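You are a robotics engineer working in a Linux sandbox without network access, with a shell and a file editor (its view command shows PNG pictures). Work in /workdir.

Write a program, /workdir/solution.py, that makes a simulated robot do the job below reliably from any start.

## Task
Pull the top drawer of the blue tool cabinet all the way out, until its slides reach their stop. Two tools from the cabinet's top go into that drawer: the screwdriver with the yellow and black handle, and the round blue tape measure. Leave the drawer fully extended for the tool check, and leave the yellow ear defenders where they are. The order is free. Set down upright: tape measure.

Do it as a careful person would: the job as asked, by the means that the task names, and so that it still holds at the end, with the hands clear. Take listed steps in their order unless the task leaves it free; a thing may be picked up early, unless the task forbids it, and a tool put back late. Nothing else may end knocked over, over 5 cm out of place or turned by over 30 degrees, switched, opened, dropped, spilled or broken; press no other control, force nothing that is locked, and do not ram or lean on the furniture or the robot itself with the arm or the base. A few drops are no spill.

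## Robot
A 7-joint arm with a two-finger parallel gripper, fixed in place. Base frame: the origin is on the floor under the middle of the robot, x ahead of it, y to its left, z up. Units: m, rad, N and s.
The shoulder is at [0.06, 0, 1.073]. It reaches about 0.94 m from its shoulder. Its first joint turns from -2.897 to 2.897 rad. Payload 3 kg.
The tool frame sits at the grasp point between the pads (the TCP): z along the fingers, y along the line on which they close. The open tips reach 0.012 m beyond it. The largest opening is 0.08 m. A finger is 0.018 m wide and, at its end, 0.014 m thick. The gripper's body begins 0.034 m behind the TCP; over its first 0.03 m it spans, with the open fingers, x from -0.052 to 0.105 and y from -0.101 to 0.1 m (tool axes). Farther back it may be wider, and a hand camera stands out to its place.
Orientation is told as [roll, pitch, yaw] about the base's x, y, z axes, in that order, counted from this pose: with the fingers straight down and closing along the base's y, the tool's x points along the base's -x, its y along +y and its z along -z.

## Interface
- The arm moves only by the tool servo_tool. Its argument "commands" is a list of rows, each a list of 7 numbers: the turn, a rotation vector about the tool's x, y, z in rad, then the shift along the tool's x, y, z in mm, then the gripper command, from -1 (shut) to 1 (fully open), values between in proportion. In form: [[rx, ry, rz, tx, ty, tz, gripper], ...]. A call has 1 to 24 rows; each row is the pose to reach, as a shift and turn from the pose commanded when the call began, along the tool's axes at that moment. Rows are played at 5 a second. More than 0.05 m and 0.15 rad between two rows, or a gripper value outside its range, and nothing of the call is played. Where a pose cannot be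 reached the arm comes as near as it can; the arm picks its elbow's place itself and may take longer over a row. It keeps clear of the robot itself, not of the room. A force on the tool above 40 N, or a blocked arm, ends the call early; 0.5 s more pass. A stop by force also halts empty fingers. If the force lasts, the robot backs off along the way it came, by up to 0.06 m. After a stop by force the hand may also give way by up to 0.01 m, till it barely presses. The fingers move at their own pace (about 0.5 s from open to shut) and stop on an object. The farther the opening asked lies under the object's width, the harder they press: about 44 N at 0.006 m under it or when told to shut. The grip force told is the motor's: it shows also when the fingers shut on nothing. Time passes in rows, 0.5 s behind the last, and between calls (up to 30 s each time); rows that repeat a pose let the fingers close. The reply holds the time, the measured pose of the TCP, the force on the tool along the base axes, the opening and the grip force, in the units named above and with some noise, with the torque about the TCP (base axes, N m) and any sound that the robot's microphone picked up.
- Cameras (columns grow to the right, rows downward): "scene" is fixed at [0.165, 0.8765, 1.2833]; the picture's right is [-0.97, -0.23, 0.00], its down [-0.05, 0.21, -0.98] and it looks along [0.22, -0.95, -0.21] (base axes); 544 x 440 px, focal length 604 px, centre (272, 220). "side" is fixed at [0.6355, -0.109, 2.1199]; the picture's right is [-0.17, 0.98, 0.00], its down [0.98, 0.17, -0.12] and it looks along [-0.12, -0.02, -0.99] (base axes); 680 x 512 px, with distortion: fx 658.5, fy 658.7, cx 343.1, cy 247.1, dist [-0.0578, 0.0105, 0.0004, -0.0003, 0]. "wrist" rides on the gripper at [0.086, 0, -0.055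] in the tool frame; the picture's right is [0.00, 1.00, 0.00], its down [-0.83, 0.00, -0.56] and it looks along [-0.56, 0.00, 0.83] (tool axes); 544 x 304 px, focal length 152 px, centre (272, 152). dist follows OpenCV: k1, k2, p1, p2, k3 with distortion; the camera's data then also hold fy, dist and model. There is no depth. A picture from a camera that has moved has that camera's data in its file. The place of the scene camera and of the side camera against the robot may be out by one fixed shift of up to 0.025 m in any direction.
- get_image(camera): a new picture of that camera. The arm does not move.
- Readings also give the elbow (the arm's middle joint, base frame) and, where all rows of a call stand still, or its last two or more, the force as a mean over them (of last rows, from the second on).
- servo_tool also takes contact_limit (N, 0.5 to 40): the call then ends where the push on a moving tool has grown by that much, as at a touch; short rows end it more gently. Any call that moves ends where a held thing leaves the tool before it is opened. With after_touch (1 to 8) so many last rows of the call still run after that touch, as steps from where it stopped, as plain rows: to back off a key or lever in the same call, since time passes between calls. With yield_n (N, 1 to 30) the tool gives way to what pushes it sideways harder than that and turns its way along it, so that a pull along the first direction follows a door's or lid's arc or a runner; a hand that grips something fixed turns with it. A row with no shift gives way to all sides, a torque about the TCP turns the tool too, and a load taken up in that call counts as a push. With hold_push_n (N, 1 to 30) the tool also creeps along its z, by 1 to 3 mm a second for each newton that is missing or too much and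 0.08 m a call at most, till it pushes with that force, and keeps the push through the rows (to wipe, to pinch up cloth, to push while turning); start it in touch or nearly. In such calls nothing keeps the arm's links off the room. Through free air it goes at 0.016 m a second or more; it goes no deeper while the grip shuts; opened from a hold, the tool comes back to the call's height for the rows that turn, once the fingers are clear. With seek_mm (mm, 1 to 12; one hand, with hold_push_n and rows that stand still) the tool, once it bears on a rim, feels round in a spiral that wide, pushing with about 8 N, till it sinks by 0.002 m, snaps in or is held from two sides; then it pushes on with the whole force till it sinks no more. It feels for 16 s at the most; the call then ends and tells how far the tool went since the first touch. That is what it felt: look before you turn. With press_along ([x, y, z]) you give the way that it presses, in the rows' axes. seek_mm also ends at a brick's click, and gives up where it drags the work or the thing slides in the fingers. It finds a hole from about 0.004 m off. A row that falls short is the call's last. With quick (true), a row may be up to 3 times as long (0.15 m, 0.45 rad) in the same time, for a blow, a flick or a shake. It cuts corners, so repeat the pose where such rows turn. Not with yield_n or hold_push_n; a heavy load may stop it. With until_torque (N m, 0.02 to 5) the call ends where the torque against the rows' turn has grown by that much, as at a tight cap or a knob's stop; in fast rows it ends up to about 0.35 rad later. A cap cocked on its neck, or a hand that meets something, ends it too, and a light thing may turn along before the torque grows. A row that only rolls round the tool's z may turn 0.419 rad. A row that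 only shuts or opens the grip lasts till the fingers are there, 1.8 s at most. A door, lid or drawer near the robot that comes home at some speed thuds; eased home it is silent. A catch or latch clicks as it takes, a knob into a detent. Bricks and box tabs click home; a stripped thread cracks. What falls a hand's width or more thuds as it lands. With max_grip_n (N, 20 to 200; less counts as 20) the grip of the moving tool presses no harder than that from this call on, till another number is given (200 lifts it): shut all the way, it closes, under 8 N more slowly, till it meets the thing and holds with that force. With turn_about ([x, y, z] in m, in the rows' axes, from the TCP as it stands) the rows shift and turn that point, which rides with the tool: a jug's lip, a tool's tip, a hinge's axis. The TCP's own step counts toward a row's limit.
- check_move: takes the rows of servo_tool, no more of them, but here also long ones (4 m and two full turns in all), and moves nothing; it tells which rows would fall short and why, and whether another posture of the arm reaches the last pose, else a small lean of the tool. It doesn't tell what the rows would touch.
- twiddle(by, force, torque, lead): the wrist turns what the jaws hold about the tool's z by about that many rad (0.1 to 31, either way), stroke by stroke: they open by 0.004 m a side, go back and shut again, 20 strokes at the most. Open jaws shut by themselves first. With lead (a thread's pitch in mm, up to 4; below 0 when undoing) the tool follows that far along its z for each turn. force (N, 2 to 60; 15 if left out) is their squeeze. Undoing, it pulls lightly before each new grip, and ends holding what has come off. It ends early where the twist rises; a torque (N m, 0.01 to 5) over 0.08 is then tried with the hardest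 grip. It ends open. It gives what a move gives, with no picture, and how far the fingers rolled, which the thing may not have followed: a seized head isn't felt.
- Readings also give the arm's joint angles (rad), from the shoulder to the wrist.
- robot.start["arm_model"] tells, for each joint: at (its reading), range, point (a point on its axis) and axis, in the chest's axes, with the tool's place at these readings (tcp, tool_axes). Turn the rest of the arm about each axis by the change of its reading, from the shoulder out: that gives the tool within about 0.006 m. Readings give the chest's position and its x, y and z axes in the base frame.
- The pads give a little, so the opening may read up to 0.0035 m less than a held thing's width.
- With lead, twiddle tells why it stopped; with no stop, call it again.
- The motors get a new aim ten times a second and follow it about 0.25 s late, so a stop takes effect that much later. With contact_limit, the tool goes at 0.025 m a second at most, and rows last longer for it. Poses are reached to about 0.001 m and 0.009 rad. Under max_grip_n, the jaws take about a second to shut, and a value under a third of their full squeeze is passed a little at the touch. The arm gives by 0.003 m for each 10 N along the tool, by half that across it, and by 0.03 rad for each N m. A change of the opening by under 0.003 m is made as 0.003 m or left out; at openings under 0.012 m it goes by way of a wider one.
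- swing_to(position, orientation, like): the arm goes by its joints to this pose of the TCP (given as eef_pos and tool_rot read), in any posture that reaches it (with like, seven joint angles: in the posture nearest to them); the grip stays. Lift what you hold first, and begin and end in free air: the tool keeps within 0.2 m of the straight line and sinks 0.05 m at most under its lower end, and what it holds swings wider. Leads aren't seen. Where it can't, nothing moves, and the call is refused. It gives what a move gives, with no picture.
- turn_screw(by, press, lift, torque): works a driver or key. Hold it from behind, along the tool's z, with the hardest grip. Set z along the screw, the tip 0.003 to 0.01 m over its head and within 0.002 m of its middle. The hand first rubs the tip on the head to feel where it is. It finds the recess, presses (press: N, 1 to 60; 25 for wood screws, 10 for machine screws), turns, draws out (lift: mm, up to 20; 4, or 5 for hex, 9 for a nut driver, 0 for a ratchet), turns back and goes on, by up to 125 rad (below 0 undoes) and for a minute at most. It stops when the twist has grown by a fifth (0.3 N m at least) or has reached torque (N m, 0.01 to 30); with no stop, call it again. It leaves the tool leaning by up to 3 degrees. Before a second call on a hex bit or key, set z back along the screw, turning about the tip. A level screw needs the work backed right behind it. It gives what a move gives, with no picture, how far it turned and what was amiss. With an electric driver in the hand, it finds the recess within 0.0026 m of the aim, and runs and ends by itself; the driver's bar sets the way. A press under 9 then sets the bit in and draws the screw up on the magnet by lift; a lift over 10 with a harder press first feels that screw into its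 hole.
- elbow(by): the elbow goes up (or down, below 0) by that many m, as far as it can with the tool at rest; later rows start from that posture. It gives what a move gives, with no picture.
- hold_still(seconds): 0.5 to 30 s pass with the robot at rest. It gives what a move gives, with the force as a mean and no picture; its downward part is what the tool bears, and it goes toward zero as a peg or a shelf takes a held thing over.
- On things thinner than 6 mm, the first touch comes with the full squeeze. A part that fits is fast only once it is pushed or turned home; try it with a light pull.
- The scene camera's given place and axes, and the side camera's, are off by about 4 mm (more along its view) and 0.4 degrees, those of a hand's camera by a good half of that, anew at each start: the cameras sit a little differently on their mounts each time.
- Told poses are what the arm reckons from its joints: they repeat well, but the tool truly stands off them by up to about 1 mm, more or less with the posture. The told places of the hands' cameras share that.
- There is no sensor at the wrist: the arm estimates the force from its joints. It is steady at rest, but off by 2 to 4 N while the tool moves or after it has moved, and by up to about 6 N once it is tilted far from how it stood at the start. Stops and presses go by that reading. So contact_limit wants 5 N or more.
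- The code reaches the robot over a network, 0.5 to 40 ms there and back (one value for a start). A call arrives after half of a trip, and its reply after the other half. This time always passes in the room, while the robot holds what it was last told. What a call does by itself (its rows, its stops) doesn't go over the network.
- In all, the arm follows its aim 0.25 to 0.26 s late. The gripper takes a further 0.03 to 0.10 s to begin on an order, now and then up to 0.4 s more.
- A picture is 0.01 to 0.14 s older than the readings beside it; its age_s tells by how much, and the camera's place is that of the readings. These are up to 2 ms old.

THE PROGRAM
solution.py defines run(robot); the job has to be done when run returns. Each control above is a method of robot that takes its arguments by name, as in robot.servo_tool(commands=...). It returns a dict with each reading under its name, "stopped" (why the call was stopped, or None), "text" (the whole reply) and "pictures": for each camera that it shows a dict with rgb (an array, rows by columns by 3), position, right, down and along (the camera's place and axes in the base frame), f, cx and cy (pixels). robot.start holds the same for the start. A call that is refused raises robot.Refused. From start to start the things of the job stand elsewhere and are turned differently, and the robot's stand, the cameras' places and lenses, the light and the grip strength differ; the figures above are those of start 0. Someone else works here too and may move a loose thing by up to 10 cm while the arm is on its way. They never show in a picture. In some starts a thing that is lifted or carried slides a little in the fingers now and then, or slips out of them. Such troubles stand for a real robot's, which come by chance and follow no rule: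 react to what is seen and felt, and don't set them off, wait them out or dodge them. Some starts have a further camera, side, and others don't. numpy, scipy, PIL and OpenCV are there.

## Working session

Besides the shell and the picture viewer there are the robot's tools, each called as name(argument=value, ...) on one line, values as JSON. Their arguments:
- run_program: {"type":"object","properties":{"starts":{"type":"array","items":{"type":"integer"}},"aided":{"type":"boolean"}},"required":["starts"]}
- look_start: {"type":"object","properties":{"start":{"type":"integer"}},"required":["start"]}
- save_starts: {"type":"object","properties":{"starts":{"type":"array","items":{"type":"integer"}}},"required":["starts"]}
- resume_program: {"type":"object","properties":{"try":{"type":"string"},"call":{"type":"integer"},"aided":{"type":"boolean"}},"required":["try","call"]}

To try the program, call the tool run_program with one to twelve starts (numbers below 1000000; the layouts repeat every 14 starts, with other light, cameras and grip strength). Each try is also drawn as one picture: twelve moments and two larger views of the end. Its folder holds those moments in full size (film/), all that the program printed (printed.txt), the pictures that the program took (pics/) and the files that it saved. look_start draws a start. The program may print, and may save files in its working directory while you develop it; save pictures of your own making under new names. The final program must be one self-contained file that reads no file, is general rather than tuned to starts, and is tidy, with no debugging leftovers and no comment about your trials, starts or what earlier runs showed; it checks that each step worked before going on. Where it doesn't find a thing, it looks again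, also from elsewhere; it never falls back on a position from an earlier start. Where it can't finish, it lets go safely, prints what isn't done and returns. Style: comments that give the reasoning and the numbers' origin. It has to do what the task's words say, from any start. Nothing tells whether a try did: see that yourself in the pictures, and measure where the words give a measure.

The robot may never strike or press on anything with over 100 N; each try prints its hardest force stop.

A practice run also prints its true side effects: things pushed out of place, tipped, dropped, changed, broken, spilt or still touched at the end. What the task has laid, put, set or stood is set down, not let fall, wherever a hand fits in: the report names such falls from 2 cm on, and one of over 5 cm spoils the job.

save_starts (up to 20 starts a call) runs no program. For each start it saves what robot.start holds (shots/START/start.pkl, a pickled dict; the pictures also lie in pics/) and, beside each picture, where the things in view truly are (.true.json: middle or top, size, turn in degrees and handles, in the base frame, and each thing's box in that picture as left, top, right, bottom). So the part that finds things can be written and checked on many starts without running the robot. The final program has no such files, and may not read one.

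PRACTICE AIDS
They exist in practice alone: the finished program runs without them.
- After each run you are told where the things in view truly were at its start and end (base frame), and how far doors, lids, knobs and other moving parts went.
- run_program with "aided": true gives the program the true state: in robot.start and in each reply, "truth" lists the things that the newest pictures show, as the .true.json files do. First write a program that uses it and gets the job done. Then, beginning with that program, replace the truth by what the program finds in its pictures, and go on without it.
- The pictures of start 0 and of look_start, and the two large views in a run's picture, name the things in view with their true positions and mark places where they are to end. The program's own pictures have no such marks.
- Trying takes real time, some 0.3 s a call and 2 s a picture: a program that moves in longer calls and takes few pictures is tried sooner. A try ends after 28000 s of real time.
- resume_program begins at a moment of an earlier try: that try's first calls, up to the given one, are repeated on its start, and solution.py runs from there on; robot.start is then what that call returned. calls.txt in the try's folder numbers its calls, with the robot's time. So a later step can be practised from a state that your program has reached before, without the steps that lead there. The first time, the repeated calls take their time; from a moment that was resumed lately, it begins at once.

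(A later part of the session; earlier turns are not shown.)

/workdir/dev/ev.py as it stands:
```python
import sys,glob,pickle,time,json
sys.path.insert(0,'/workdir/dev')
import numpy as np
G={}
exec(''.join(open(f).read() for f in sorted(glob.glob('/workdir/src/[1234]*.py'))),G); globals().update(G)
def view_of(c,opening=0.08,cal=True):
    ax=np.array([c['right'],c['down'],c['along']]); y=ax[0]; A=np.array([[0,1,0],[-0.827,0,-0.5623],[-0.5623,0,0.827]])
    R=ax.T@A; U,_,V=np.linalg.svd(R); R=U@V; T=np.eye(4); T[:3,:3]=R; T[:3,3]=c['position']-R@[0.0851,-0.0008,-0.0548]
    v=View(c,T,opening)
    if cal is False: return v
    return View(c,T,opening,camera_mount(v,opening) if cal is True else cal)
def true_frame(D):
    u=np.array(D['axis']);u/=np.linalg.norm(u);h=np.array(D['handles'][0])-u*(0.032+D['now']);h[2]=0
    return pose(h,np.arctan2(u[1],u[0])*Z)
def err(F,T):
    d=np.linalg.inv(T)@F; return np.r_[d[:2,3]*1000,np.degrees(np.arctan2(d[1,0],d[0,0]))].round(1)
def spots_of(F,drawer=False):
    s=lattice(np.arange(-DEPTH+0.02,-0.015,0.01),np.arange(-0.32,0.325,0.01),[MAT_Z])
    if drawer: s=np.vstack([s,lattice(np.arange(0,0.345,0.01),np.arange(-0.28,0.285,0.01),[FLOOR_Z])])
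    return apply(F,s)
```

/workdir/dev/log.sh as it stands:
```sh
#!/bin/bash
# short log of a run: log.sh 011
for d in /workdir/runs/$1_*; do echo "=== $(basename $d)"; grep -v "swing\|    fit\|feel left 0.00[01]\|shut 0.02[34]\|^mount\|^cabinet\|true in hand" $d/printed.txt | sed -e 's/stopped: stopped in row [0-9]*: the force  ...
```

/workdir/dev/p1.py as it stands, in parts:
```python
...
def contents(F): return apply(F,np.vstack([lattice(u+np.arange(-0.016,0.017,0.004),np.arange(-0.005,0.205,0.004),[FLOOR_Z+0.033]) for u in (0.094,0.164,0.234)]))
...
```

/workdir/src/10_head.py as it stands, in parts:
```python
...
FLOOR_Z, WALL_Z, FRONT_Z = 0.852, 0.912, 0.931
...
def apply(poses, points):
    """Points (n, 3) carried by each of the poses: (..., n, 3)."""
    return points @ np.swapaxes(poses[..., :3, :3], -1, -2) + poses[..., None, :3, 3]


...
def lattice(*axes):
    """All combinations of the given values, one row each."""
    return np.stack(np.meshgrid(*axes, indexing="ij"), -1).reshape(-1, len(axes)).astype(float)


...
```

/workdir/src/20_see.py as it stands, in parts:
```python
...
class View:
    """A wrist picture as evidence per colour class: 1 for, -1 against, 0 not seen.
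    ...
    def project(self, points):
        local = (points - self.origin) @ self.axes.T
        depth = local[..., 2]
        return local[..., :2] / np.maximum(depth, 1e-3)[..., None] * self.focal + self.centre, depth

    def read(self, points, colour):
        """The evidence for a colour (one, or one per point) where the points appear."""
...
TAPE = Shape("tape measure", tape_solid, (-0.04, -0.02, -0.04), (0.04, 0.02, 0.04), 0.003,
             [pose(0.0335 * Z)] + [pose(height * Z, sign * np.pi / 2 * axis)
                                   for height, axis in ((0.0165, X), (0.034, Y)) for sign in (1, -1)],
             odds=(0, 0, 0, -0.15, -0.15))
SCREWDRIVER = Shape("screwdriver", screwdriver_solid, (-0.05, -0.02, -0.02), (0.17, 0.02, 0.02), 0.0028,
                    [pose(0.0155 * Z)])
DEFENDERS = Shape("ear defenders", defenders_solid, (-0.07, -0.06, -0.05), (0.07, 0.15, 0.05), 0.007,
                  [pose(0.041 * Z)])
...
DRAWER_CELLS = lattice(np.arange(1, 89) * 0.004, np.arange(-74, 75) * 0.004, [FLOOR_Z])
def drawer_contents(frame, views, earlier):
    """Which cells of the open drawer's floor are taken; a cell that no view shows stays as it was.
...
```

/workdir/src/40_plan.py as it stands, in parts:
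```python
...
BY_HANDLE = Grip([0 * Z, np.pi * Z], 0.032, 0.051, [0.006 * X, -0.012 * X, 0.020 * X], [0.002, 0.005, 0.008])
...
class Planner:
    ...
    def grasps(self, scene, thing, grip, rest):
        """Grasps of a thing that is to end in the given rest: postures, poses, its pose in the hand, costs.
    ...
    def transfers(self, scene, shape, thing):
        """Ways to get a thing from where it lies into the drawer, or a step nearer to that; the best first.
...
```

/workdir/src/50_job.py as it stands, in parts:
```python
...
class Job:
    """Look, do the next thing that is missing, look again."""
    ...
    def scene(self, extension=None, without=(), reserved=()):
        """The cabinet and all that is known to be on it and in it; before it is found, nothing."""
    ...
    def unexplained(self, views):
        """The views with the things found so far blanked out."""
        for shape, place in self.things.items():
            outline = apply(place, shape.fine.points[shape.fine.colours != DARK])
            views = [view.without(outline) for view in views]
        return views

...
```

View /workdir/pics/z.png

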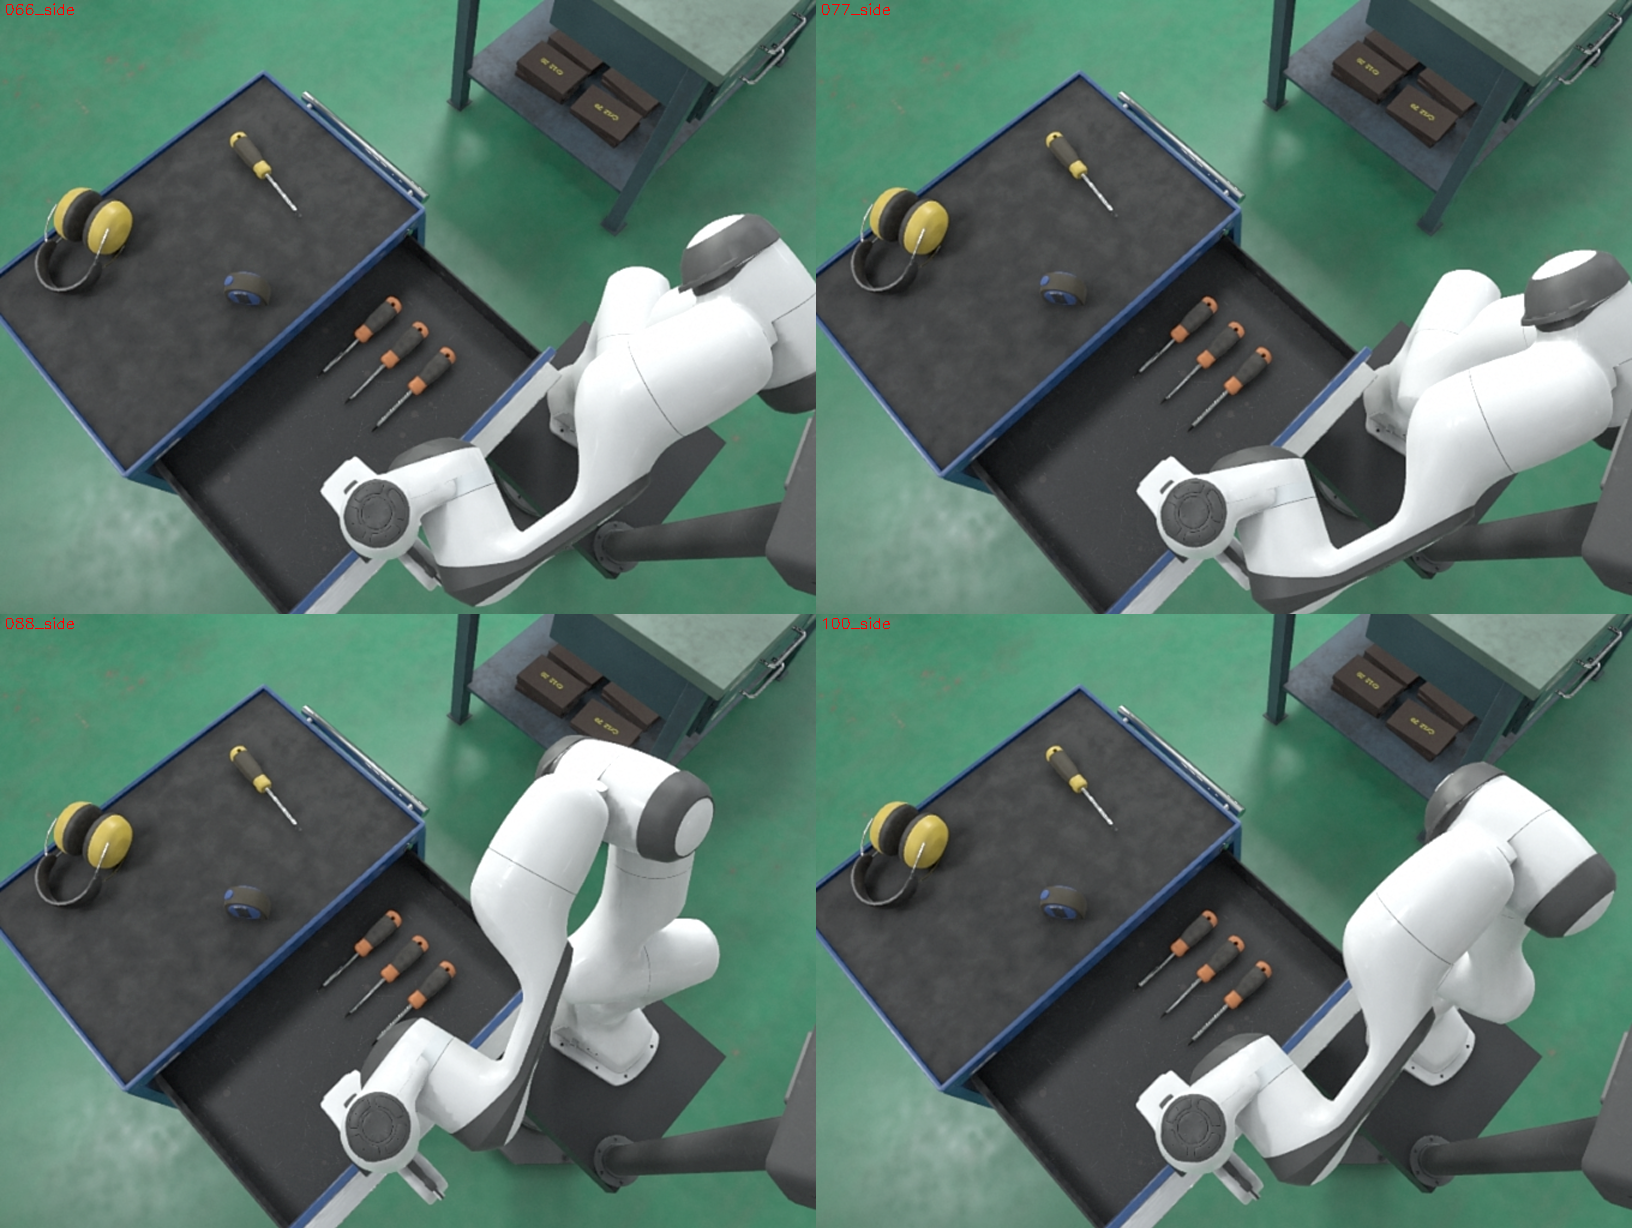

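```bash
cd /workdir && sed -n 18,32p runs/012_start103/calls.txt; echo; sed -n 24,38p runs/012_start110/calls.txt; cat > solution.py <<'E'
def run(robot):
    print(robot.start["text"][:900])
E
```

```text
18 35.7 s servo_tool
19 40.9 s servo_tool
20 43.0 s servo_tool
21 44.9 s servo_tool
22 46.0 s servo_tool
23 47.2 s servo_tool
24 48.5 s servo_tool
25 49.8 s servo_tool
26 54.1 s servo_tool
27 55.2 s servo_tool
28 56.2 s servo_tool
29 57.3 s servo_tool
30 58.3 s servo_tool
31 59.4 s servo_tool
32 60.5 s servo_tool

24 46.6 s servo_tool
25 51.8 s servo_tool
26 54.0 s servo_tool
27 55.1 s servo_tool
28 56.3 s servo_tool
29 57.4 s servo_tool
30 62.0 s servo_tool
31 63.4 s swing_to
32 64.5 s servo_tool
33 66.1 s swing_to
34 67.4 s swing_to
35 70.0 s swing_to
36 71.0 s hold_still
37 71.0 s get_image
38 73.0 s swing_to
```

resume_program(try="012_start103", call=24)

```text
start 103: the program ran to its end; ended at 52 s after 0 calls; force stops 1, the hardest at 40 N; side effects: none; picture: runs/014_start103/film.png
truly, at the start (base frame, m): top tool cabinet drawer middle [0.671, 0.3, 0.872], slid to 0.0 (shut 0.0, open 0.375); flat screwdriver middle [0.777, 0.054, 0.975], turned 27.0 degrees; tape measure middle [0.605, 0.228, 0.993], turned -72.0 degrees
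truly, at the end (base frame, m): top tool cabinet drawer middle [0.296, 0.3, 0.872], slid to 0.375 (shut 0.0, open 0.375); flat screwdriver middle [0.777, 0.054, 0.975], turned 27.0 degrees; top tool cabinet drawer inside top [0.386, 0.3, 0.852], turned -90.0 degrees; tape measure middle [0.605, 0.228, 0.993], turned -72.0 degrees; cross screwdriver middle [0.306, 0.2, 0.867], turned 90.0 degrees
truly, parts that move: top tool cabinet drawer slides from 0 (shut) to 375 (open) mm: 0 at the start, 0 to 375 on the way, 375 at the end; second tool cabinet drawer slides from 0 (shut) to 375 (open) mm: 0 at the start, 0 to 0 on the way, 0 at the end; third tool cabinet drawer slides from 0 (shut) to 375 (open) mm: 0 at the start, 0 to 0 on the way, 0 at the end; fourth tool cabinet drawer slides from 0 (shut) to 375 (open) mm: 0 at the start, 0 to 0 on the way, 0 at the end
time_s: 51.8
eef_pos: [0.0971, 0.359, 1.2177]
tool_rot: [1.569, 0.0, -1.555]
force: [0.0, -1.6, -0.8]
wrist_torque: [-0.1, -0.02, 0.01]
opening: 0.0799
finger_force: 0.1
joint angles: [0.077, 0.679, 2.246, 2.473, -1.517, 2.534, -2.438]
elbow: [0.213, 0.0758, 1.3509]
joints allow a turn about the tool's z of: [4.538, -1.047]
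chest position: [-0.0, -0.0002, 1.073]
chest axes: [[1.0, 0.0, 0.0], [0.0, 1.0, 0.0], [0.0, 0.0, 1.0]]
stops so far: 1, the hardest at 40 N
```

resume_program(try="012_start103", call=26)

```text
start 103: the program ran to its end; ended at 59 s after 0 calls; force stops 0; side effects: none; picture: runs/015_start103/film.png
truly, at the start (base frame, m): top tool cabinet drawer middle [0.671, 0.3, 0.872], slid to 0.0 (shut 0.0, open 0.375); flat screwdriver middle [0.777, 0.054, 0.975], turned 27.0 degrees; tape measure middle [0.605, 0.228, 0.993], turned -72.0 degrees
truly, at the end (base frame, m): top tool cabinet drawer middle [0.296, 0.3, 0.872], slid to 0.375 (shut 0.0, open 0.375); flat screwdriver middle [0.777, 0.054, 0.975], turned 27.0 degrees; top tool cabinet drawer inside top [0.386, 0.3, 0.852], turned -90.0 degrees; tape measure middle [0.605, 0.228, 0.993], turned -72.0 degrees
truly, parts that move: top tool cabinet drawer slides from 0 (shut) to 375 (open) mm: 0 at the start, 0 to 375 on the way, 375 at the end
time_s: 58.9
eef_pos: [0.1024, 0.3587, 1.4767]
tool_rot: [1.569, 0.0, -1.555]
force: [-0.6, -1.8, 0.0]
wrist_torque: [-0.01, -0.04, 0.29]
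opening: 0.0799
finger_force: 0.1
joint angles: [0.375, 0.922, 2.358, 2.136, -2.644, 2.819, -3.632]
elbow: [0.24, 0.1328, 1.3109]
out of reach, approached as far as the arm can: row 4 (row 4: the arm would meet the robot's body; short by 0.007 m and 0.0 rad)
joints allow a turn about the tool's z of: [5.76, 0.0]
chest position: [-0.0, -0.0002, 1.073]
chest axes: [[1.0, 0.0, 0.0], [0.0, 1.0, 0.0], [0.0, 0.0, 1.0]]
stops so far: 1, the hardest at 40 N
```

resume_program(try="012_start103", call=31)

```text
start 103: the program ran to its end; ended at 64 s after 0 calls; force stops 0; side effects: none; picture: runs/016_start103/film.png
truly, at the start (base frame, m): top tool cabinet drawer middle [0.671, 0.3, 0.872], slid to 0.0 (shut 0.0, open 0.375); flat screwdriver middle [0.777, 0.054, 0.975], turned 27.0 degrees; tape measure middle [0.605, 0.228, 0.993], turned -72.0 degrees
truly, at the end (base frame, m): top tool cabinet drawer middle [0.296, 0.3, 0.872], slid to 0.375 (shut 0.0, open 0.375); flat screwdriver middle [0.777, 0.054, 0.975], turned 27.0 degrees; top tool cabinet drawer inside top [0.386, 0.3, 0.852], turned -90.0 degrees; tape measure middle [0.605, 0.228, 0.993], turned -72.0 degrees
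truly, parts that move: top tool cabinet drawer slides from 0 (shut) to 375 (open) mm: 0 at the start, 0 to 375 on the way, 375 at the end
time_s: 64.1
eef_pos: [0.1022, 0.3588, 1.4768]
tool_rot: [1.571, 0.0, -1.555]
force: [-0.6, -1.8, 0.0]
wrist_torque: [-0.02, -0.03, 0.3]
opening: 0.0799
finger_force: 0.1
joint angles: [0.375, 0.92, 2.358, 2.138, -2.644, 2.817, -3.632]
elbow: [0.24, 0.1328, 1.3109]
out of reach, approached as far as the arm can: row 1 (row 1: the arm would meet the robot's body; short by 0.011 m and 0.0 rad)
joints allow a turn about the tool's z of: [5.76, 0.0]
chest position: [-0.0, -0.0002, 1.073]
chest axes: [[1.0, 0.0, 0.0], [0.0, 1.0, 0.0], [0.0, 0.0, 1.0]]
stops so far: 1, the hardest at 40 N
```

resume_program(try="012_start110", call=31)

```text
start 110: the program ran to its end; ended at 63 s after 0 calls; force stops 0; side effects: none; picture: runs/017_start110/film.png
truly, at the start (base frame, m): top tool cabinet drawer middle [0.35, -0.621, 0.872], slid to 0.0 (shut 0.0, open 0.375); flat screwdriver middle [0.182, -0.661, 0.975], turned 65.0 degrees; tape measure middle [0.197, -0.837, 0.993], turned 4.0 degrees
truly, at the end (base frame, m): top tool cabinet drawer middle [0.35, -0.248, 0.872], slid to 0.3728 (shut 0.0, open 0.375); flat screwdriver middle [0.182, -0.661, 0.975], turned 65.0 degrees; top tool cabinet drawer inside top [0.35, -0.338, 0.852], turned -180.0 degrees; tape measure middle [0.197, -0.837, 0.993], turned 4.0 degrees; cross screwdriver middle [0.25, -0.258, 0.867], turned 0.0 degrees; cross screwdriver middle [0.25, -0.328, 0.867], turned 0.0 degrees; cross screwdriver middle [0.25, -0.398, 0.867], turned 0.0 degrees
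truly, parts that move: top tool cabinet drawer slides from 0 (shut) to 375 (open) mm: 0 at the start, 0 to 374.9 on the way, 372.8 at the end; second tool cabinet drawer slides from 0 (shut) to 375 (open) mm: 0 at the start, 0 to 0 on the way, 0 at the end; third tool cabinet drawer slides from 0 (shut) to 375 (open) mm: 0 at the start, 0 to 0 on the way, 0 at the end; fourth tool cabinet drawer slides from 0 (shut) to 375 (open) mm: 0 at the start, 0 to 0 on the way, 0 at the end
time_s: 63.4
eef_pos: [0.4225, -0.1189, 1.1646]
tool_rot: [-1.105, -0.213, -0.316]
force: [0.1, -0.1, 1.1]
wrist_torque: [0.24, 0.09, -0.38]
opening: 0.08
finger_force: 0.0
joint angles: [0.752, -0.468, -0.485, 2.421, -1.107, 1.873, 0.915]
elbow: [0.0299, -0.081, 1.3881]
the upper arm leant on something, up to 13 N
chest position: [-0.0001, -0.0002, 1.0729]
chest axes: [[1.0, -0.0001, 0.0001], [0.0001, 1.0, 0.0001], [-0.0001, -0.0001, 1.0]]
stops so far: 1
stopped: the arm was blocked; the commanded pose is now the measured one
```

resume_program(try="012_start110", call=33)

```text
start 110: the program ran to its end; ended at 66 s after 0 calls; force stops 0; side effects: none; picture: runs/018_start110/film.png
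truly, at the start (base frame, m): top tool cabinet drawer middle [0.35, -0.621, 0.872], slid to 0.0 (shut 0.0, open 0.375); flat screwdriver middle [0.182, -0.661, 0.975], turned 65.0 degrees; tape measure middle [0.197, -0.837, 0.993], turned 4.0 degrees
truly, at the end (base frame, m): top tool cabinet drawer middle [0.35, -0.249, 0.872], slid to 0.372 (shut 0.0, open 0.375); flat screwdriver middle [0.182, -0.661, 0.975], turned 65.0 degrees; top tool cabinet drawer inside top [0.35, -0.339, 0.852], turned -180.0 degrees; tape measure middle [0.197, -0.837, 0.993], turned 4.0 degrees; cross screwdriver middle [0.25, -0.259, 0.867], turned 0.0 degrees; cross screwdriver middle [0.25, -0.329, 0.867], turned 0.0 degrees
truly, parts that move: top tool cabinet drawer slides from 0 (shut) to 375 (open) mm: 0 at the start, 0 to 372.8 on the way, 372 at the end
time_s: 66.1
eef_pos: [0.3915, -0.13, 1.2002]
tool_rot: [-0.948, -0.206, -0.489]
force: [0.2, -1.4, 0.0]
wrist_torque: [0.18, 0.01, -0.27]
opening: 0.08
finger_force: 0.0
joint angles: [0.52, -0.536, -0.323, 2.36, -0.942, 1.888, 0.86]
elbow: [-0.0091, -0.07, 1.3851]
the upper arm leant on something, up to 12 N
chest position: [0.0001, -0.0001, 1.0729]
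chest axes: [[1.0, 0.0, 0.0], [0.0, 1.0, 0.0], [0.0, 0.0, 1.0]]
stops so far: 2
stopped: the arm was blocked; the commanded pose is now the measured one
```

resume_program(try="012_start110", call=34)

```text
start 110: the program ran to its end; ended at 67 s after 0 calls; force stops 0; side effects: none; picture: runs/019_start110/film.png
truly, at the start (base frame, m): top tool cabinet drawer middle [0.35, -0.621, 0.872], slid to 0.0 (shut 0.0, open 0.375); flat screwdriver middle [0.182, -0.661, 0.975], turned 65.0 degrees; tape measure middle [0.197, -0.837, 0.993], turned 4.0 degrees
truly, at the end (base frame, m): top tool cabinet drawer middle [0.35, -0.25, 0.872], slid to 0.3712 (shut 0.0, open 0.375); flat screwdriver middle [0.182, -0.661, 0.975], turned 65.0 degrees; top tool cabinet drawer inside top [0.35, -0.34, 0.852], turned -180.0 degrees; tape measure middle [0.197, -0.837, 0.993], turned 4.0 degrees; cross screwdriver middle [0.25, -0.26, 0.867], turned 0.0 degrees; cross screwdriver middle [0.25, -0.33, 0.867], turned 0.0 degrees; cross screwdriver middle [0.25, -0.4, 0.867], turned 0.0 degrees
truly, parts that move: top tool cabinet drawer slides from 0 (shut) to 375 (open) mm: 0 at the start, 0 to 372.8 on the way, 371.2 at the end
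time_s: 67.4
eef_pos: [0.3799, -0.1444, 1.1836]
tool_rot: [-0.829, -0.169, -0.618]
force: [-0.6, -0.6, 0.0]
wrist_torque: [0.13, -0.16, -0.23]
opening: 0.08
finger_force: 0.0
joint angles: [0.358, -0.534, -0.281, 2.363, -0.822, 1.81, 0.859]
elbow: [-0.0191, -0.054, 1.3851]
the upper arm leant on something, up to 12 N
chest position: [0.0001, -0.0001, 1.0729]
chest axes: [[1.0, 0.0, 0.0], [0.0, 1.0, 0.0], [0.0, 0.0, 1.0]]
stops so far: 3
stopped: the arm was blocked; the commanded pose is now the measured one
```

```bash
cd /workdir && dev/log.sh 012 250 > /tmp/l.txt; sed -n '/012_start106/,/012_start107/p' /tmp/l.txt | head -32; sed -n '/012_start107/,/012_start108/p' /tmp/l.txt | head -16; sed -n '/012_start101/,/012_start102/p' /tmp/l.txt | head -30;  sed -n '/012_start108/,/012_start109/p' /tmp/l.txt | head -24
```

```text
=== 012_start106
    search ['ear  0.58', 'scre 0.78', 'tape 0.41']
#12 survey ext 0.0000 [0.54  0.349] {ED: ([0.737, 0.452, 1.001], 23), SD: ([0.576, 0.099, 0.975], 90), TM: ([0.68, 0.178, 0.993], -145)} contents 13112 cpu 7
  #20 touch | at [0.135, 0.4094, 0.916] F [1.9, 10.2, 0.2] open 0.0238
  #20 feel left 0.0203 {'limit': 12, 'expected': 0.021} [ 1.662  0.407  0.244  2.403 -1.306  1.768  1.271]
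    search ['ear  0.50', 'scre -0.15', 'scre 0.80', 'tape -1.00', 'tape 0.47']
#36 survey ext 0.3745 [0.54  0.349] {ED: ([0.738, 0.452, 1.001], 23), SD: ([0.576, 0.099, 0.975], 90), TM: ([0.681, 0.177, 0.993], -147)} contents 1932 cpu 18
  #42 approach tape measure [0.679 0.177 0.993] corr [-1.563  0.312  0.   ] 2.7 dir [ 0.  0. -1.] at [ 0. -0. 10.] lift 0.04 w 0.032 cost 8.1 tilt 0/0 from [-0.1384, 0.1733, 0.9935, 0.622] goal [0.2702, -0.2094, 0.8855, 2.8748]
  #45 shut 0.0322
  #49 stopped: stopped in row 8: the held thing left the tool; the commanded pose is now the measured one | at [0.2684, 0.5604, 0.9312] F [-0.3, -0.2, 2.8] open 0.0
Setback: the arm did not get where it was sent (stopped in row 8: the held thing left the tool; the commanded pose is now the measured one); looking again.
    search ['ear  0.55', 'scre -0.15', 'scre 0.79', 'tape 0.42', 'tape 0.06']
#65 survey ext 0.3745 [0.54  0.349] {ED: ([0.737, 0.452, 1.001], 23), SD: ([0.576, 0.099, 0.975], 90), TM: ([0.272, 0.568, 0.885], -18)} contents 1860 cpu 32
  #71 approach tape measure [0.273 0.568 0.885] corr [0.227 0.026 0.   ] 2.7 dir [-0.    -0.12  -0.993] at [-0.     1.915 15.885] lift 0.06 w 0.032 cost 6.4 tilt 7/0 from [0.2662, -0.2203, 0.8855, 2.8685] goal [0.285, -0.225, 0.8855, 2.8744]
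  #74 shut 0.0322
  #78 touch | at [0.2542, 0.5733, 0.9018] F [0.1, -0.3, -1.3] open 0.0319
  #78 feel left 0.0253 {'expected': 0.028} [ 1.189  0.389  0.058  2.005 -0.037  0.749 -1.607]
    search ['ear  0.56', 'scre -0.13', 'scre 0.79', 'tape 0.45', 'tape 0.06']
#94 survey ext 0.3745 [0.54  0.349] {ED: ([0.737, 0.453, 1.001], 23), SD: ([0.576, 0.098, 0.975], 90), TM: ([0.253, 0.574, 0.885], -17)} contents 2034 cpu 46
  #100 approach screwdriver [0.576 0.1   0.975] corr [-0.266  1.86   0.   ] -0.4 dir [-0.     0.238 -0.971] at [ 6.    -1.902  7.771] lift 0.04 w 0.032 cost 11.5 tilt 14/0 from [-0.0342, 0.2497, 0.9755, -1.5763] goal [0.1351, -0.1497, 0.8675, -0.0055
  #103 shut 0.0333
  #107 stopped: stopped in row 4: the held thing left the tool; the commanded pose is now the measured one | at [0.3976, 0.4981, 0.9729] F [0.6, -0.4, 1.5] open 0.0
Setback: the arm did not get where it was sent (stopped in row 4: the held thing left the tool; the commanded pose is now the measured one); looking again.
    search ['ear  0.57', 'scre 0.81', 'scre -0.03', 'tape 0.45', 'tape -0.13 LYING']
#123 survey ext 0.3745 [0.54  0.349] {ED: ([0.737, 0.453, 1.001], 23), SD: ([0.405, 0.491, 0.867], -174), TM: ([0.253, 0.574, 0.885], -18)} contents 2048 cpu 57
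Setback: the arm has no way to get there; looking again.
    search ['ear  0.56', 'scre 0.81', 'scre 0.01', 'tape 0.43', 'tape -0.14 LYING']
#135 survey ext 0.3745 [0.54  0.349] {ED: ([0.737, 0.451, 1.001], 22), SD: ([0.405, 0.492, 0.867], -174), TM: ([0.253, 0.574, 0.885], -17)} contents 2168 cpu 66
Setback: the arm has no way to get there; looking again.
    search ['ear  0.54', 'scre 0.80', 'scre -0.04', 'tape 0.43', 'tape -0.15 LYING']
#147 survey ext 0.3745 [0.54 0.35] {ED: ([0.738, 0.453, 1.001], 23), SD: ([0.405, 0.492, 0.867], -174), TM: ([0.253, 0.574, 0.885], -18)} contents 2131 cpu 75
Setback: the arm has no way to get there; looking again.
=== 012_start107
    search ['ear  0.50', 'scre 0.76', 'tape 0.43']
#12 survey ext 0.0005 [0.541 0.401] {ED: ([0.937, 0.502, 1.001], 20), SD: ([0.638, 0.274, 0.975], 78), TM: ([0.852, 0.101, 0.993], 168)} contents 13112 cpu 7
  #20 touch | at [0.1361, 0.4605, 0.916] F [-0.5, -0.4, -0.8] open 0.0239
  #20 feel left 0.0196 {'limit': 12, 'expected': 0.021} [ 1.504  0.515  0.377  2.248 -1.395  1.847  1.208]
    search ['ear  0.40', 'scre -0.14', 'scre 0.78', 'tape -1.00', 'tape 0.45']
#36 survey ext 0.3750 [0.541 0.401] {ED: ([0.936, 0.502, 1.001], 19), SD: ([0.638, 0.274, 0.975], 78), TM: ([0.852, 0.1, 0.993], 166)} contents 1857 cpu 18
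  #42 approach tape measure [0.85  0.096 0.993] corr [-2.112 -3.811  0.   ] -5.8 dir [-0.259  0.    -0.966] at [2.588 0.    9.659] lift 0.06 w 0.032 cost 10.7 tilt 15/15 from [-0.3083, 0.3048, 0.9935, -0.344] goal [0.2849, -0.0447, 0.8855, 2.8795]
  #45 shut 0.0321
  #53 touch | at [0.8471, 0.0971, 1.0046] F [-1.1, 0.2, -1.9] open 0.0319
  #53 feel left 0.0264 {'expected': 0.028} [ 0.843  1.332 -1.515  1.14   1.316  1.361  0.049]
Setback: the arm did not get where it was sent (None); looking again.
    search ['ear  0.42', 'scre -0.14', 'scre 0.79', 'tape -1.00', 'tape 0.47']
#69 survey ext 0.3745 [0.541 0.401] {ED: ([0.935, 0.501, 1.001], 18), SD: ([0.638, 0.274, 0.975], 78), TM: ([0.851, 0.099, 0.993], 162)} contents 1902 cpu 34
  #75 approach tape measure [0.85  0.097 0.993] corr [-0.336 -1.327  0.   ] 1.8 dir [-0.259  0.    -0.966] at [2.588 0.    9.659] lift 0.06 w 0.032 cost 8.4 tilt 15/15 from [-0.3089, 0.3038, 0.9935, -0.2839] goal [0.0599, -0.0448, 0.8855, -0.0006]
  #78 shut 0.0321
=== 012_start101
    search ['ear  0.44', 'scre 0.80', 'tape 0.42']
#12 survey ext 0.0005 [0.631 0.36 ] {ED: ([0.973, 0.157, 1.001], -24), SD: ([0.864, 0.066, 0.975], -135), TM: ([0.624, 0.168, 0.993], -130)} contents 13112 cpu 6
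  #20 touch | at [0.216, 0.5195, 0.9164] F [3.8, 0.4, -1.9] open 0.0239
  #20 feel left 0.0192 {'limit': 12, 'expected': 0.021} [ 1.471  0.932  0.19   1.417 -1.016  2.21   1.021]
    search ['ear  0.35', 'scre -0.14', 'scre 0.80', 'tape -1.00', 'tape 0.45']
#36 survey ext 0.3745 [0.63 0.36] {ED: ([0.975, 0.157, 1.001], -27), SD: ([0.864, 0.066, 0.975], -136), TM: ([0.624, 0.168, 0.993], -130)} contents 1315 cpu 18
  #42 approach tape measure [0.623 0.169 0.993] corr [-0.681  0.357  0.   ] 3.1 dir [ 0.131 -0.    -0.991] at [-1.305  0.     9.914] lift 0.04 w 0.032 cost 7.3 tilt 8/8 from [-0.1298, 0.1401, 0.9935, 1.7065] goal [0.1351, 0.255, 0.8855, 1.3098]
  #45 shut 0.0322
  #49 touch | at [0.3561, 0.2761, 0.8955] F [-0.4, 0.1, -1.6] open 0.032
  #49 feel left 0.0251 {'expected': 0.028} [ 0.674 -0.045  0.07   2.623  0.051  0.686  0.182]
  #69 refused the robot refused a call (it found no way there; nothing moved)
  #70 refused the robot refused a call (it found no way there; nothing moved)
    search ['ear  0.40', 'scre 0.00', 'scre 0.80', 'tape 0.14', 'tape -0.09', 'tape 0.36']
#73 survey ext 0.3745 [0.631 0.359] {ED: ([0.974, 0.157, 1.001], -24), SD: ([0.864, 0.065, 0.975], -136), TM: ([0.357, 0.277, 0.885], -149)} contents 1403 cpu 38
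  #79 approach screwdriver [0.862 0.065 0.975] corr [-1.875 -0.625  0.   ] 0.0 dir [-0.259  0.    -0.966] at [7.294 0.    4.83 ] lift 0.04 w 0.032 cost 4.8 tilt 15/15 from [-0.3727, 0.0441, 0.9755, 1.5565] goal [0.2399, -0.09, 0.8675, -3.1403]
  #82 shut 0.0328
  #83 stopped: stopped in row 3: the held thing left the tool; the commanded pose is now the measured one | at [0.8496, 0.059, 1.0211] F [-0.1, 0.9, -0.6] open 0.0
Setback: the arm did not get where it was sent (stopped in row 3: the held thing left the tool; the commanded pose is now the measured one); looking again.
  #103 refused the robot refused a call (it found no way there; nothing moved)
  #104 refused the robot refused a call (it found no way there; nothing moved)
    search ['ear  0.39', 'scre 0.00', 'scre 0.65', 'tape 0.13', 'tape -0.19 LYING', 'tape 0.40']
#107 survey ext 0.3745 [0.631 0.36 ] {ED: ([0.973, 0.157, 1.001], -25), SD: ([0.901, 0.031, 0.975], -144), TM: ([0.357, 0.277, 0.885], -149)} contents 1388 cpu 51
  #113 approach screwdriver [0.9   0.029 0.975] corr [-0.754 -2.461  0.   ] 0.9 dir [-0.131  0.119 -0.984] at [21.044 -0.95   7.875] lift 0.06 w 0.032 cost 11.2 tilt 10/8 from [-0.4248, 0.0425, 0.9755, 1.4317] goal [0.1949, -0.1349, 0.8675, 2.6195]
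  #116 shut 0.0314
  #118 stopped: stopped in row 10: the held thing left the tool; the commanded pose is now the measured one | at [0.8279, 0.0954, 1.0433] F [1.5, 0.1, 0.9] open 0.0
Setback: the arm did not get where it was sent (stopped in row 10: the held thing left the tool; the commanded pose is now the measured one); looking again.
  #138 refused the robot refused a call (it found no way there; nothing moved)
  #139 refused the robot refused a call (it found no way there; nothing moved)
    search ['ear  0.40', 'scre 0.00', 'scre 0.80', 'tape 0.14', 'tape -0.20 LYING', 'tape 0.38']
=== 012_start108
    search ['ear  0.58', 'scre 0.77', 'tape 0.39']
#12 survey ext 0.0005 [0.541 0.351] {ED: ([0.739, 0.451, 1.001], 21), SD: ([0.639, 0.301, 0.975], 14), TM: ([0.872, 0.215, 0.993], 125)} contents 13112 cpu 6
  #20 touch | at [0.1346, 0.4114, 0.9154] F [5.0, 8.5, 0.3] open 0.0239
  #20 feel left 0.0194 {'limit': 12, 'expected': 0.021} [ 1.665  0.412  0.241  2.395 -1.302  1.766  1.267]
    search ['ear  0.50', 'scre -0.13', 'scre 0.79', 'tape -1.00', 'tape 0.42']
#36 survey ext 0.3750 [0.541 0.352] {ED: ([0.739, 0.455, 1.001], 21), SD: ([0.639, 0.301, 0.975], 14), TM: ([0.872, 0.216, 0.993], 126)} contents 1827 cpu 17
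  #42 approach tape measure [0.871 0.216 0.993] corr [-1.277 -0.655  0.   ] 0.4 dir [-0.5   -0.104 -0.86 ] at [5.    1.037 8.598] lift 0.06 w 0.032 cost 9.8 tilt 31/30 from [-0.3293, 0.1377, 0.9935, -0.9377] goal [0.0749, -0.1796, 0.8855, -0.0038]
  #45 shut 0.032
  #48 stopped: stopped in row 16: the held thing left the tool; the commanded pose is now the measured one | at [0.4614, 0.5319, 1.0619] F [-0.2, 0.1, 0.5] open 0.0
  #48 SOUND ition: [0.0001, -0.0001, 1.0728]
chest axes: [[1.0, 0.0, 0.0], [0.0, 1.0, 0.0], [0.0, 0.0, 1.0]]
heard: thud
stopped in row 16: the held thing left the tool; the commanded pose is now the measured one
Setback: the arm did not get where it was sent (stopped in row 16: the held thing left the tool; the commanded pose is now the measured one); looking again.
    search ['ear  0.51', 'scre -0.19', 'scre 0.77', 'tape 0.39', 'tape -0.15 LYING']
#63 survey ext 0.3750 [0.541 0.352] {ED: ([0.739, 0.454, 1.001], 22), SD: ([0.639, 0.301, 0.975], 14), TM: ([0.432, 0.538, 0.885], -177)} contents 1892 cpu 33
  #69 approach tape measure [0.429 0.534 0.885] corr [-2.813 -3.75   0.   ] -0.4 dir [ 0.  0. -1.] at [ 0.  0. 10.] lift 0.06 w 0.032 cost 3.3 tilt 0/0 from [0.1113, -0.1824, 0.8855, 0.0338] goal [0.075, -0.165, 0.8855, -0.0037]
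  #72 shut 0.032
  #73 stopped: stopped in row 4: the held thing left the tool; the commanded pose is now the measured one | at [0.4293, 0.5334, 0.9563] F [0.6, -1.3, 0.4] open 0.0
Setback: the arm did not get where it was sent (stopped in row 4: the held thing left the tool; the commanded pose is now the measured one); looking again.
    search ['ear  0.51', 'scre -0.15', 'scre 0.77', 'tape 0.40', 'tape -0.14 LYING']
#89 survey ext 0.3750 [0.541 0.352] {ED: ([0.739, 0.455, 1.001], 22), SD: ([0.639, 0.301, 0.975], 14), TM: ([0.43, 0.536, 0.885], -176)} contents 1797 cpu 46
  #95 approach tape measure [0.429 0.533 0.885] corr [-1.565 -2.762  0.   ] -2.2 dir [-0.131  0.    -0.991] at [ 1.305 -0.     9.914] lift 0.06 w 0.032 cost 3.8 tilt 8/8 from [0.1118, -0.1819, 0.8855, 0.0202] goal [0.0749, -0.165, 0.8855, -0.0033]
```

```bash
cd /workdir/dev && cat p1.py && cat > e5.py <<'E'
from ev import *
exec(open('/workdir/src/50_job.py').read(),G); globals().update(G)
L=pickle.load(open('/workdir/runs/012_start106/log.pkl','rb'))
S=pickle.load(open('/workdir/shots/8/start.pkl','rb'))
class R: start=S
J=Job(R); l=L[-1]; J.frame=l['frame']; J.extension=0.375; J.stop_felt=True
J.things={s:l['things'][s.name] for s in (DEFENDERS,SCREWDRIVER,TAPE)}
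vs=[View(l['picture'],l['tool'],l['opening'],l['mount']) for l in L[-4:-2]]
J.contents=drawer_contents(J.frame,J.unexplained(vs),np.zeros(len(DRAWER_CELLS),bool))
C=J.contents.reshape(88,-1); F=J.frame
g=apply(F,lattice(np.arange(4,356)*0.001,np.arange(-296,300)*0.001,[FLOOR_Z+0.008])); row=[]
for l,v in zip(L[-4:-2],vs):
    px=v.project(g)[0].reshape(352,596,2).astype(np.float32)
    row.append(cv2.remap((255*(l['picture']['rgb']/255.)**0.7).astype(np.uint8),px[...,0],px[...,1],cv2.INTER_LINEAR))
m=cv2.resize(C.astype(np.uint8),(596,352),interpolation=cv2.INTER_NEAREST); im=row[0].copy(); im[m>0]=im[m>0]*0.5+(0,127,0); row.append(im)
cv2.imwrite('/workdir/pics/z.png',np.hstack(row)[...,::-1])
sc=J.scene(without=[SCREWDRIVER])
try: print(len(J.planner.grasps(sc,J.things[SCREWDRIVER],BY_HANDLE,SCREWDRIVER.rests[0])[0]))
except NoWay: print('no grasp')
print(len(J.planner.transfers(sc,SCREWDRIVER,J.things[SCREWDRIVER])))
E
python e5.py
```

```text
from ev import *
import types
np.set_printoptions(precision=2,suppress=True,linewidth=200)
def layout(i):
    th={}
    for k in (i,i+14,i+28):
        for f in glob.glob(f'/workdir/shots/{k}/pics/*.true.json'):
            for t in json.load(open(f))['things']: th.setdefault(t['name'],t)
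    s=pickle.load(open(f'/workdir/shots/{i}/start.pkl','rb')); F=true_frame(th['top tool cabinet drawer']); P={}
    t=th['tape measure']; P[TAPE]=pose(t['centre'],np.radians(t['yaw'])*Z)
    t=th['flat screwdriver']; P[SCREWDRIVER]=pose(t['handles'][0],np.radians(t['yaw'])*Z)
    if 'ear defenders' in th: t=th['ear defenders']; P[DEFENDERS]=pose(t['centre'],np.radians(t['yaw'])*Z)@pose((0,-0.05,0))
    return s,F,P
def contents(F): return apply(F,np.vstack([lattice(u+np.arange(-0.016,0.017,0.004),np.arange(-0.005,0.205,0.004),[FLOOR_Z+0.033]) for u in (0.094,0.164,0.234)]))
def uv(F,T): d=np.linalg.inv(F)@T; return np.r_[d[:3,3],np.arctan2(d[1,0],d[0,0])]
def gname(g): return [k for k in ('BY_FACES','BY_ENDS','BY_FOOT','BY_HANDLE') if G[k] is g][0]
def show(F,p,P):
    g=p.path[2]; goal=p.path[-1]@p.held
    return '%s cost %.1f tilt %.0f/%.0f at %s lift %.2f goal %s up %.0f q %s'%(gname(p.grip),p.cost,np.degrees(np.arccos(-g[2,2])),np.degrees(np.arccos(-p.path[-1][2,2]-1e-9)),(np.linalg.inv(P)@g)[:3,3]*1000,p.path[3][2,3]-g[2,3],uv(F,goal),goal[2,2],p.joints)
def setup(i):
    s,F,P=layout(i); arm=types.SimpleNamespace(joints=np.array(s['joint angles'])); L=Linkage(s); pl=Planner(arm,L)
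    return s,F,P,arm,L,pl
if __name__=='__main__':
  for i in map(int,sys.argv[1:]):
    s,F,P,arm,L,pl=setup(i)
    pts=lambda ex=None:[apply(p,sh.fine.points) for sh,p in P.items() if sh is not ex]
    t0=time.time(); SS=[Scene(F,e,np.vstack(pts())) for e in np.linspace(0,TRAVEL,4)]; A,B=SS[0],SS[-1]; t1=time.time()
    print('==',i,'robot at',apply(np.linalg.inv(F),L.shoulder[None])[0],round(t1-t0,1))
    c=apply(F,np.array([[-0.23,0,MAT_Z]]))[0]; b=np.arctan2(*(L.shoulder-c)[1::-1]); vp=pl.viewpoints(A,c,0.33,b+0.6); t2=time.time(); arm.joints=vp[0][0]
    try:
        pu=pl.pulls(SS); t3=time.time(); print(' pull',len(pu),round(t3-t2,1),uv(F,pu[0].path[2]),pu[0].joints)
    except Setback as e: print(' pull',e)
    arm.joints=pl.viewpoints(B,c,0.33,b+0.6)[0][0]
    for sh in (TAPE,SCREWDRIVER):
        t0=time.time(); S=Scene(F,TRAVEL,np.vstack(pts(sh)+[contents(F)]))
        tr=pl.transfers(S,sh,P[sh])
        print(' ',sh.name,uv(F,P[sh]),len(tr),round(time.time()-t0,1))
        if tr:
            p=tr[0]; print('    ',show(F,p,P[sh])); P[sh]=p.path[-1]@p.held
150
67
```

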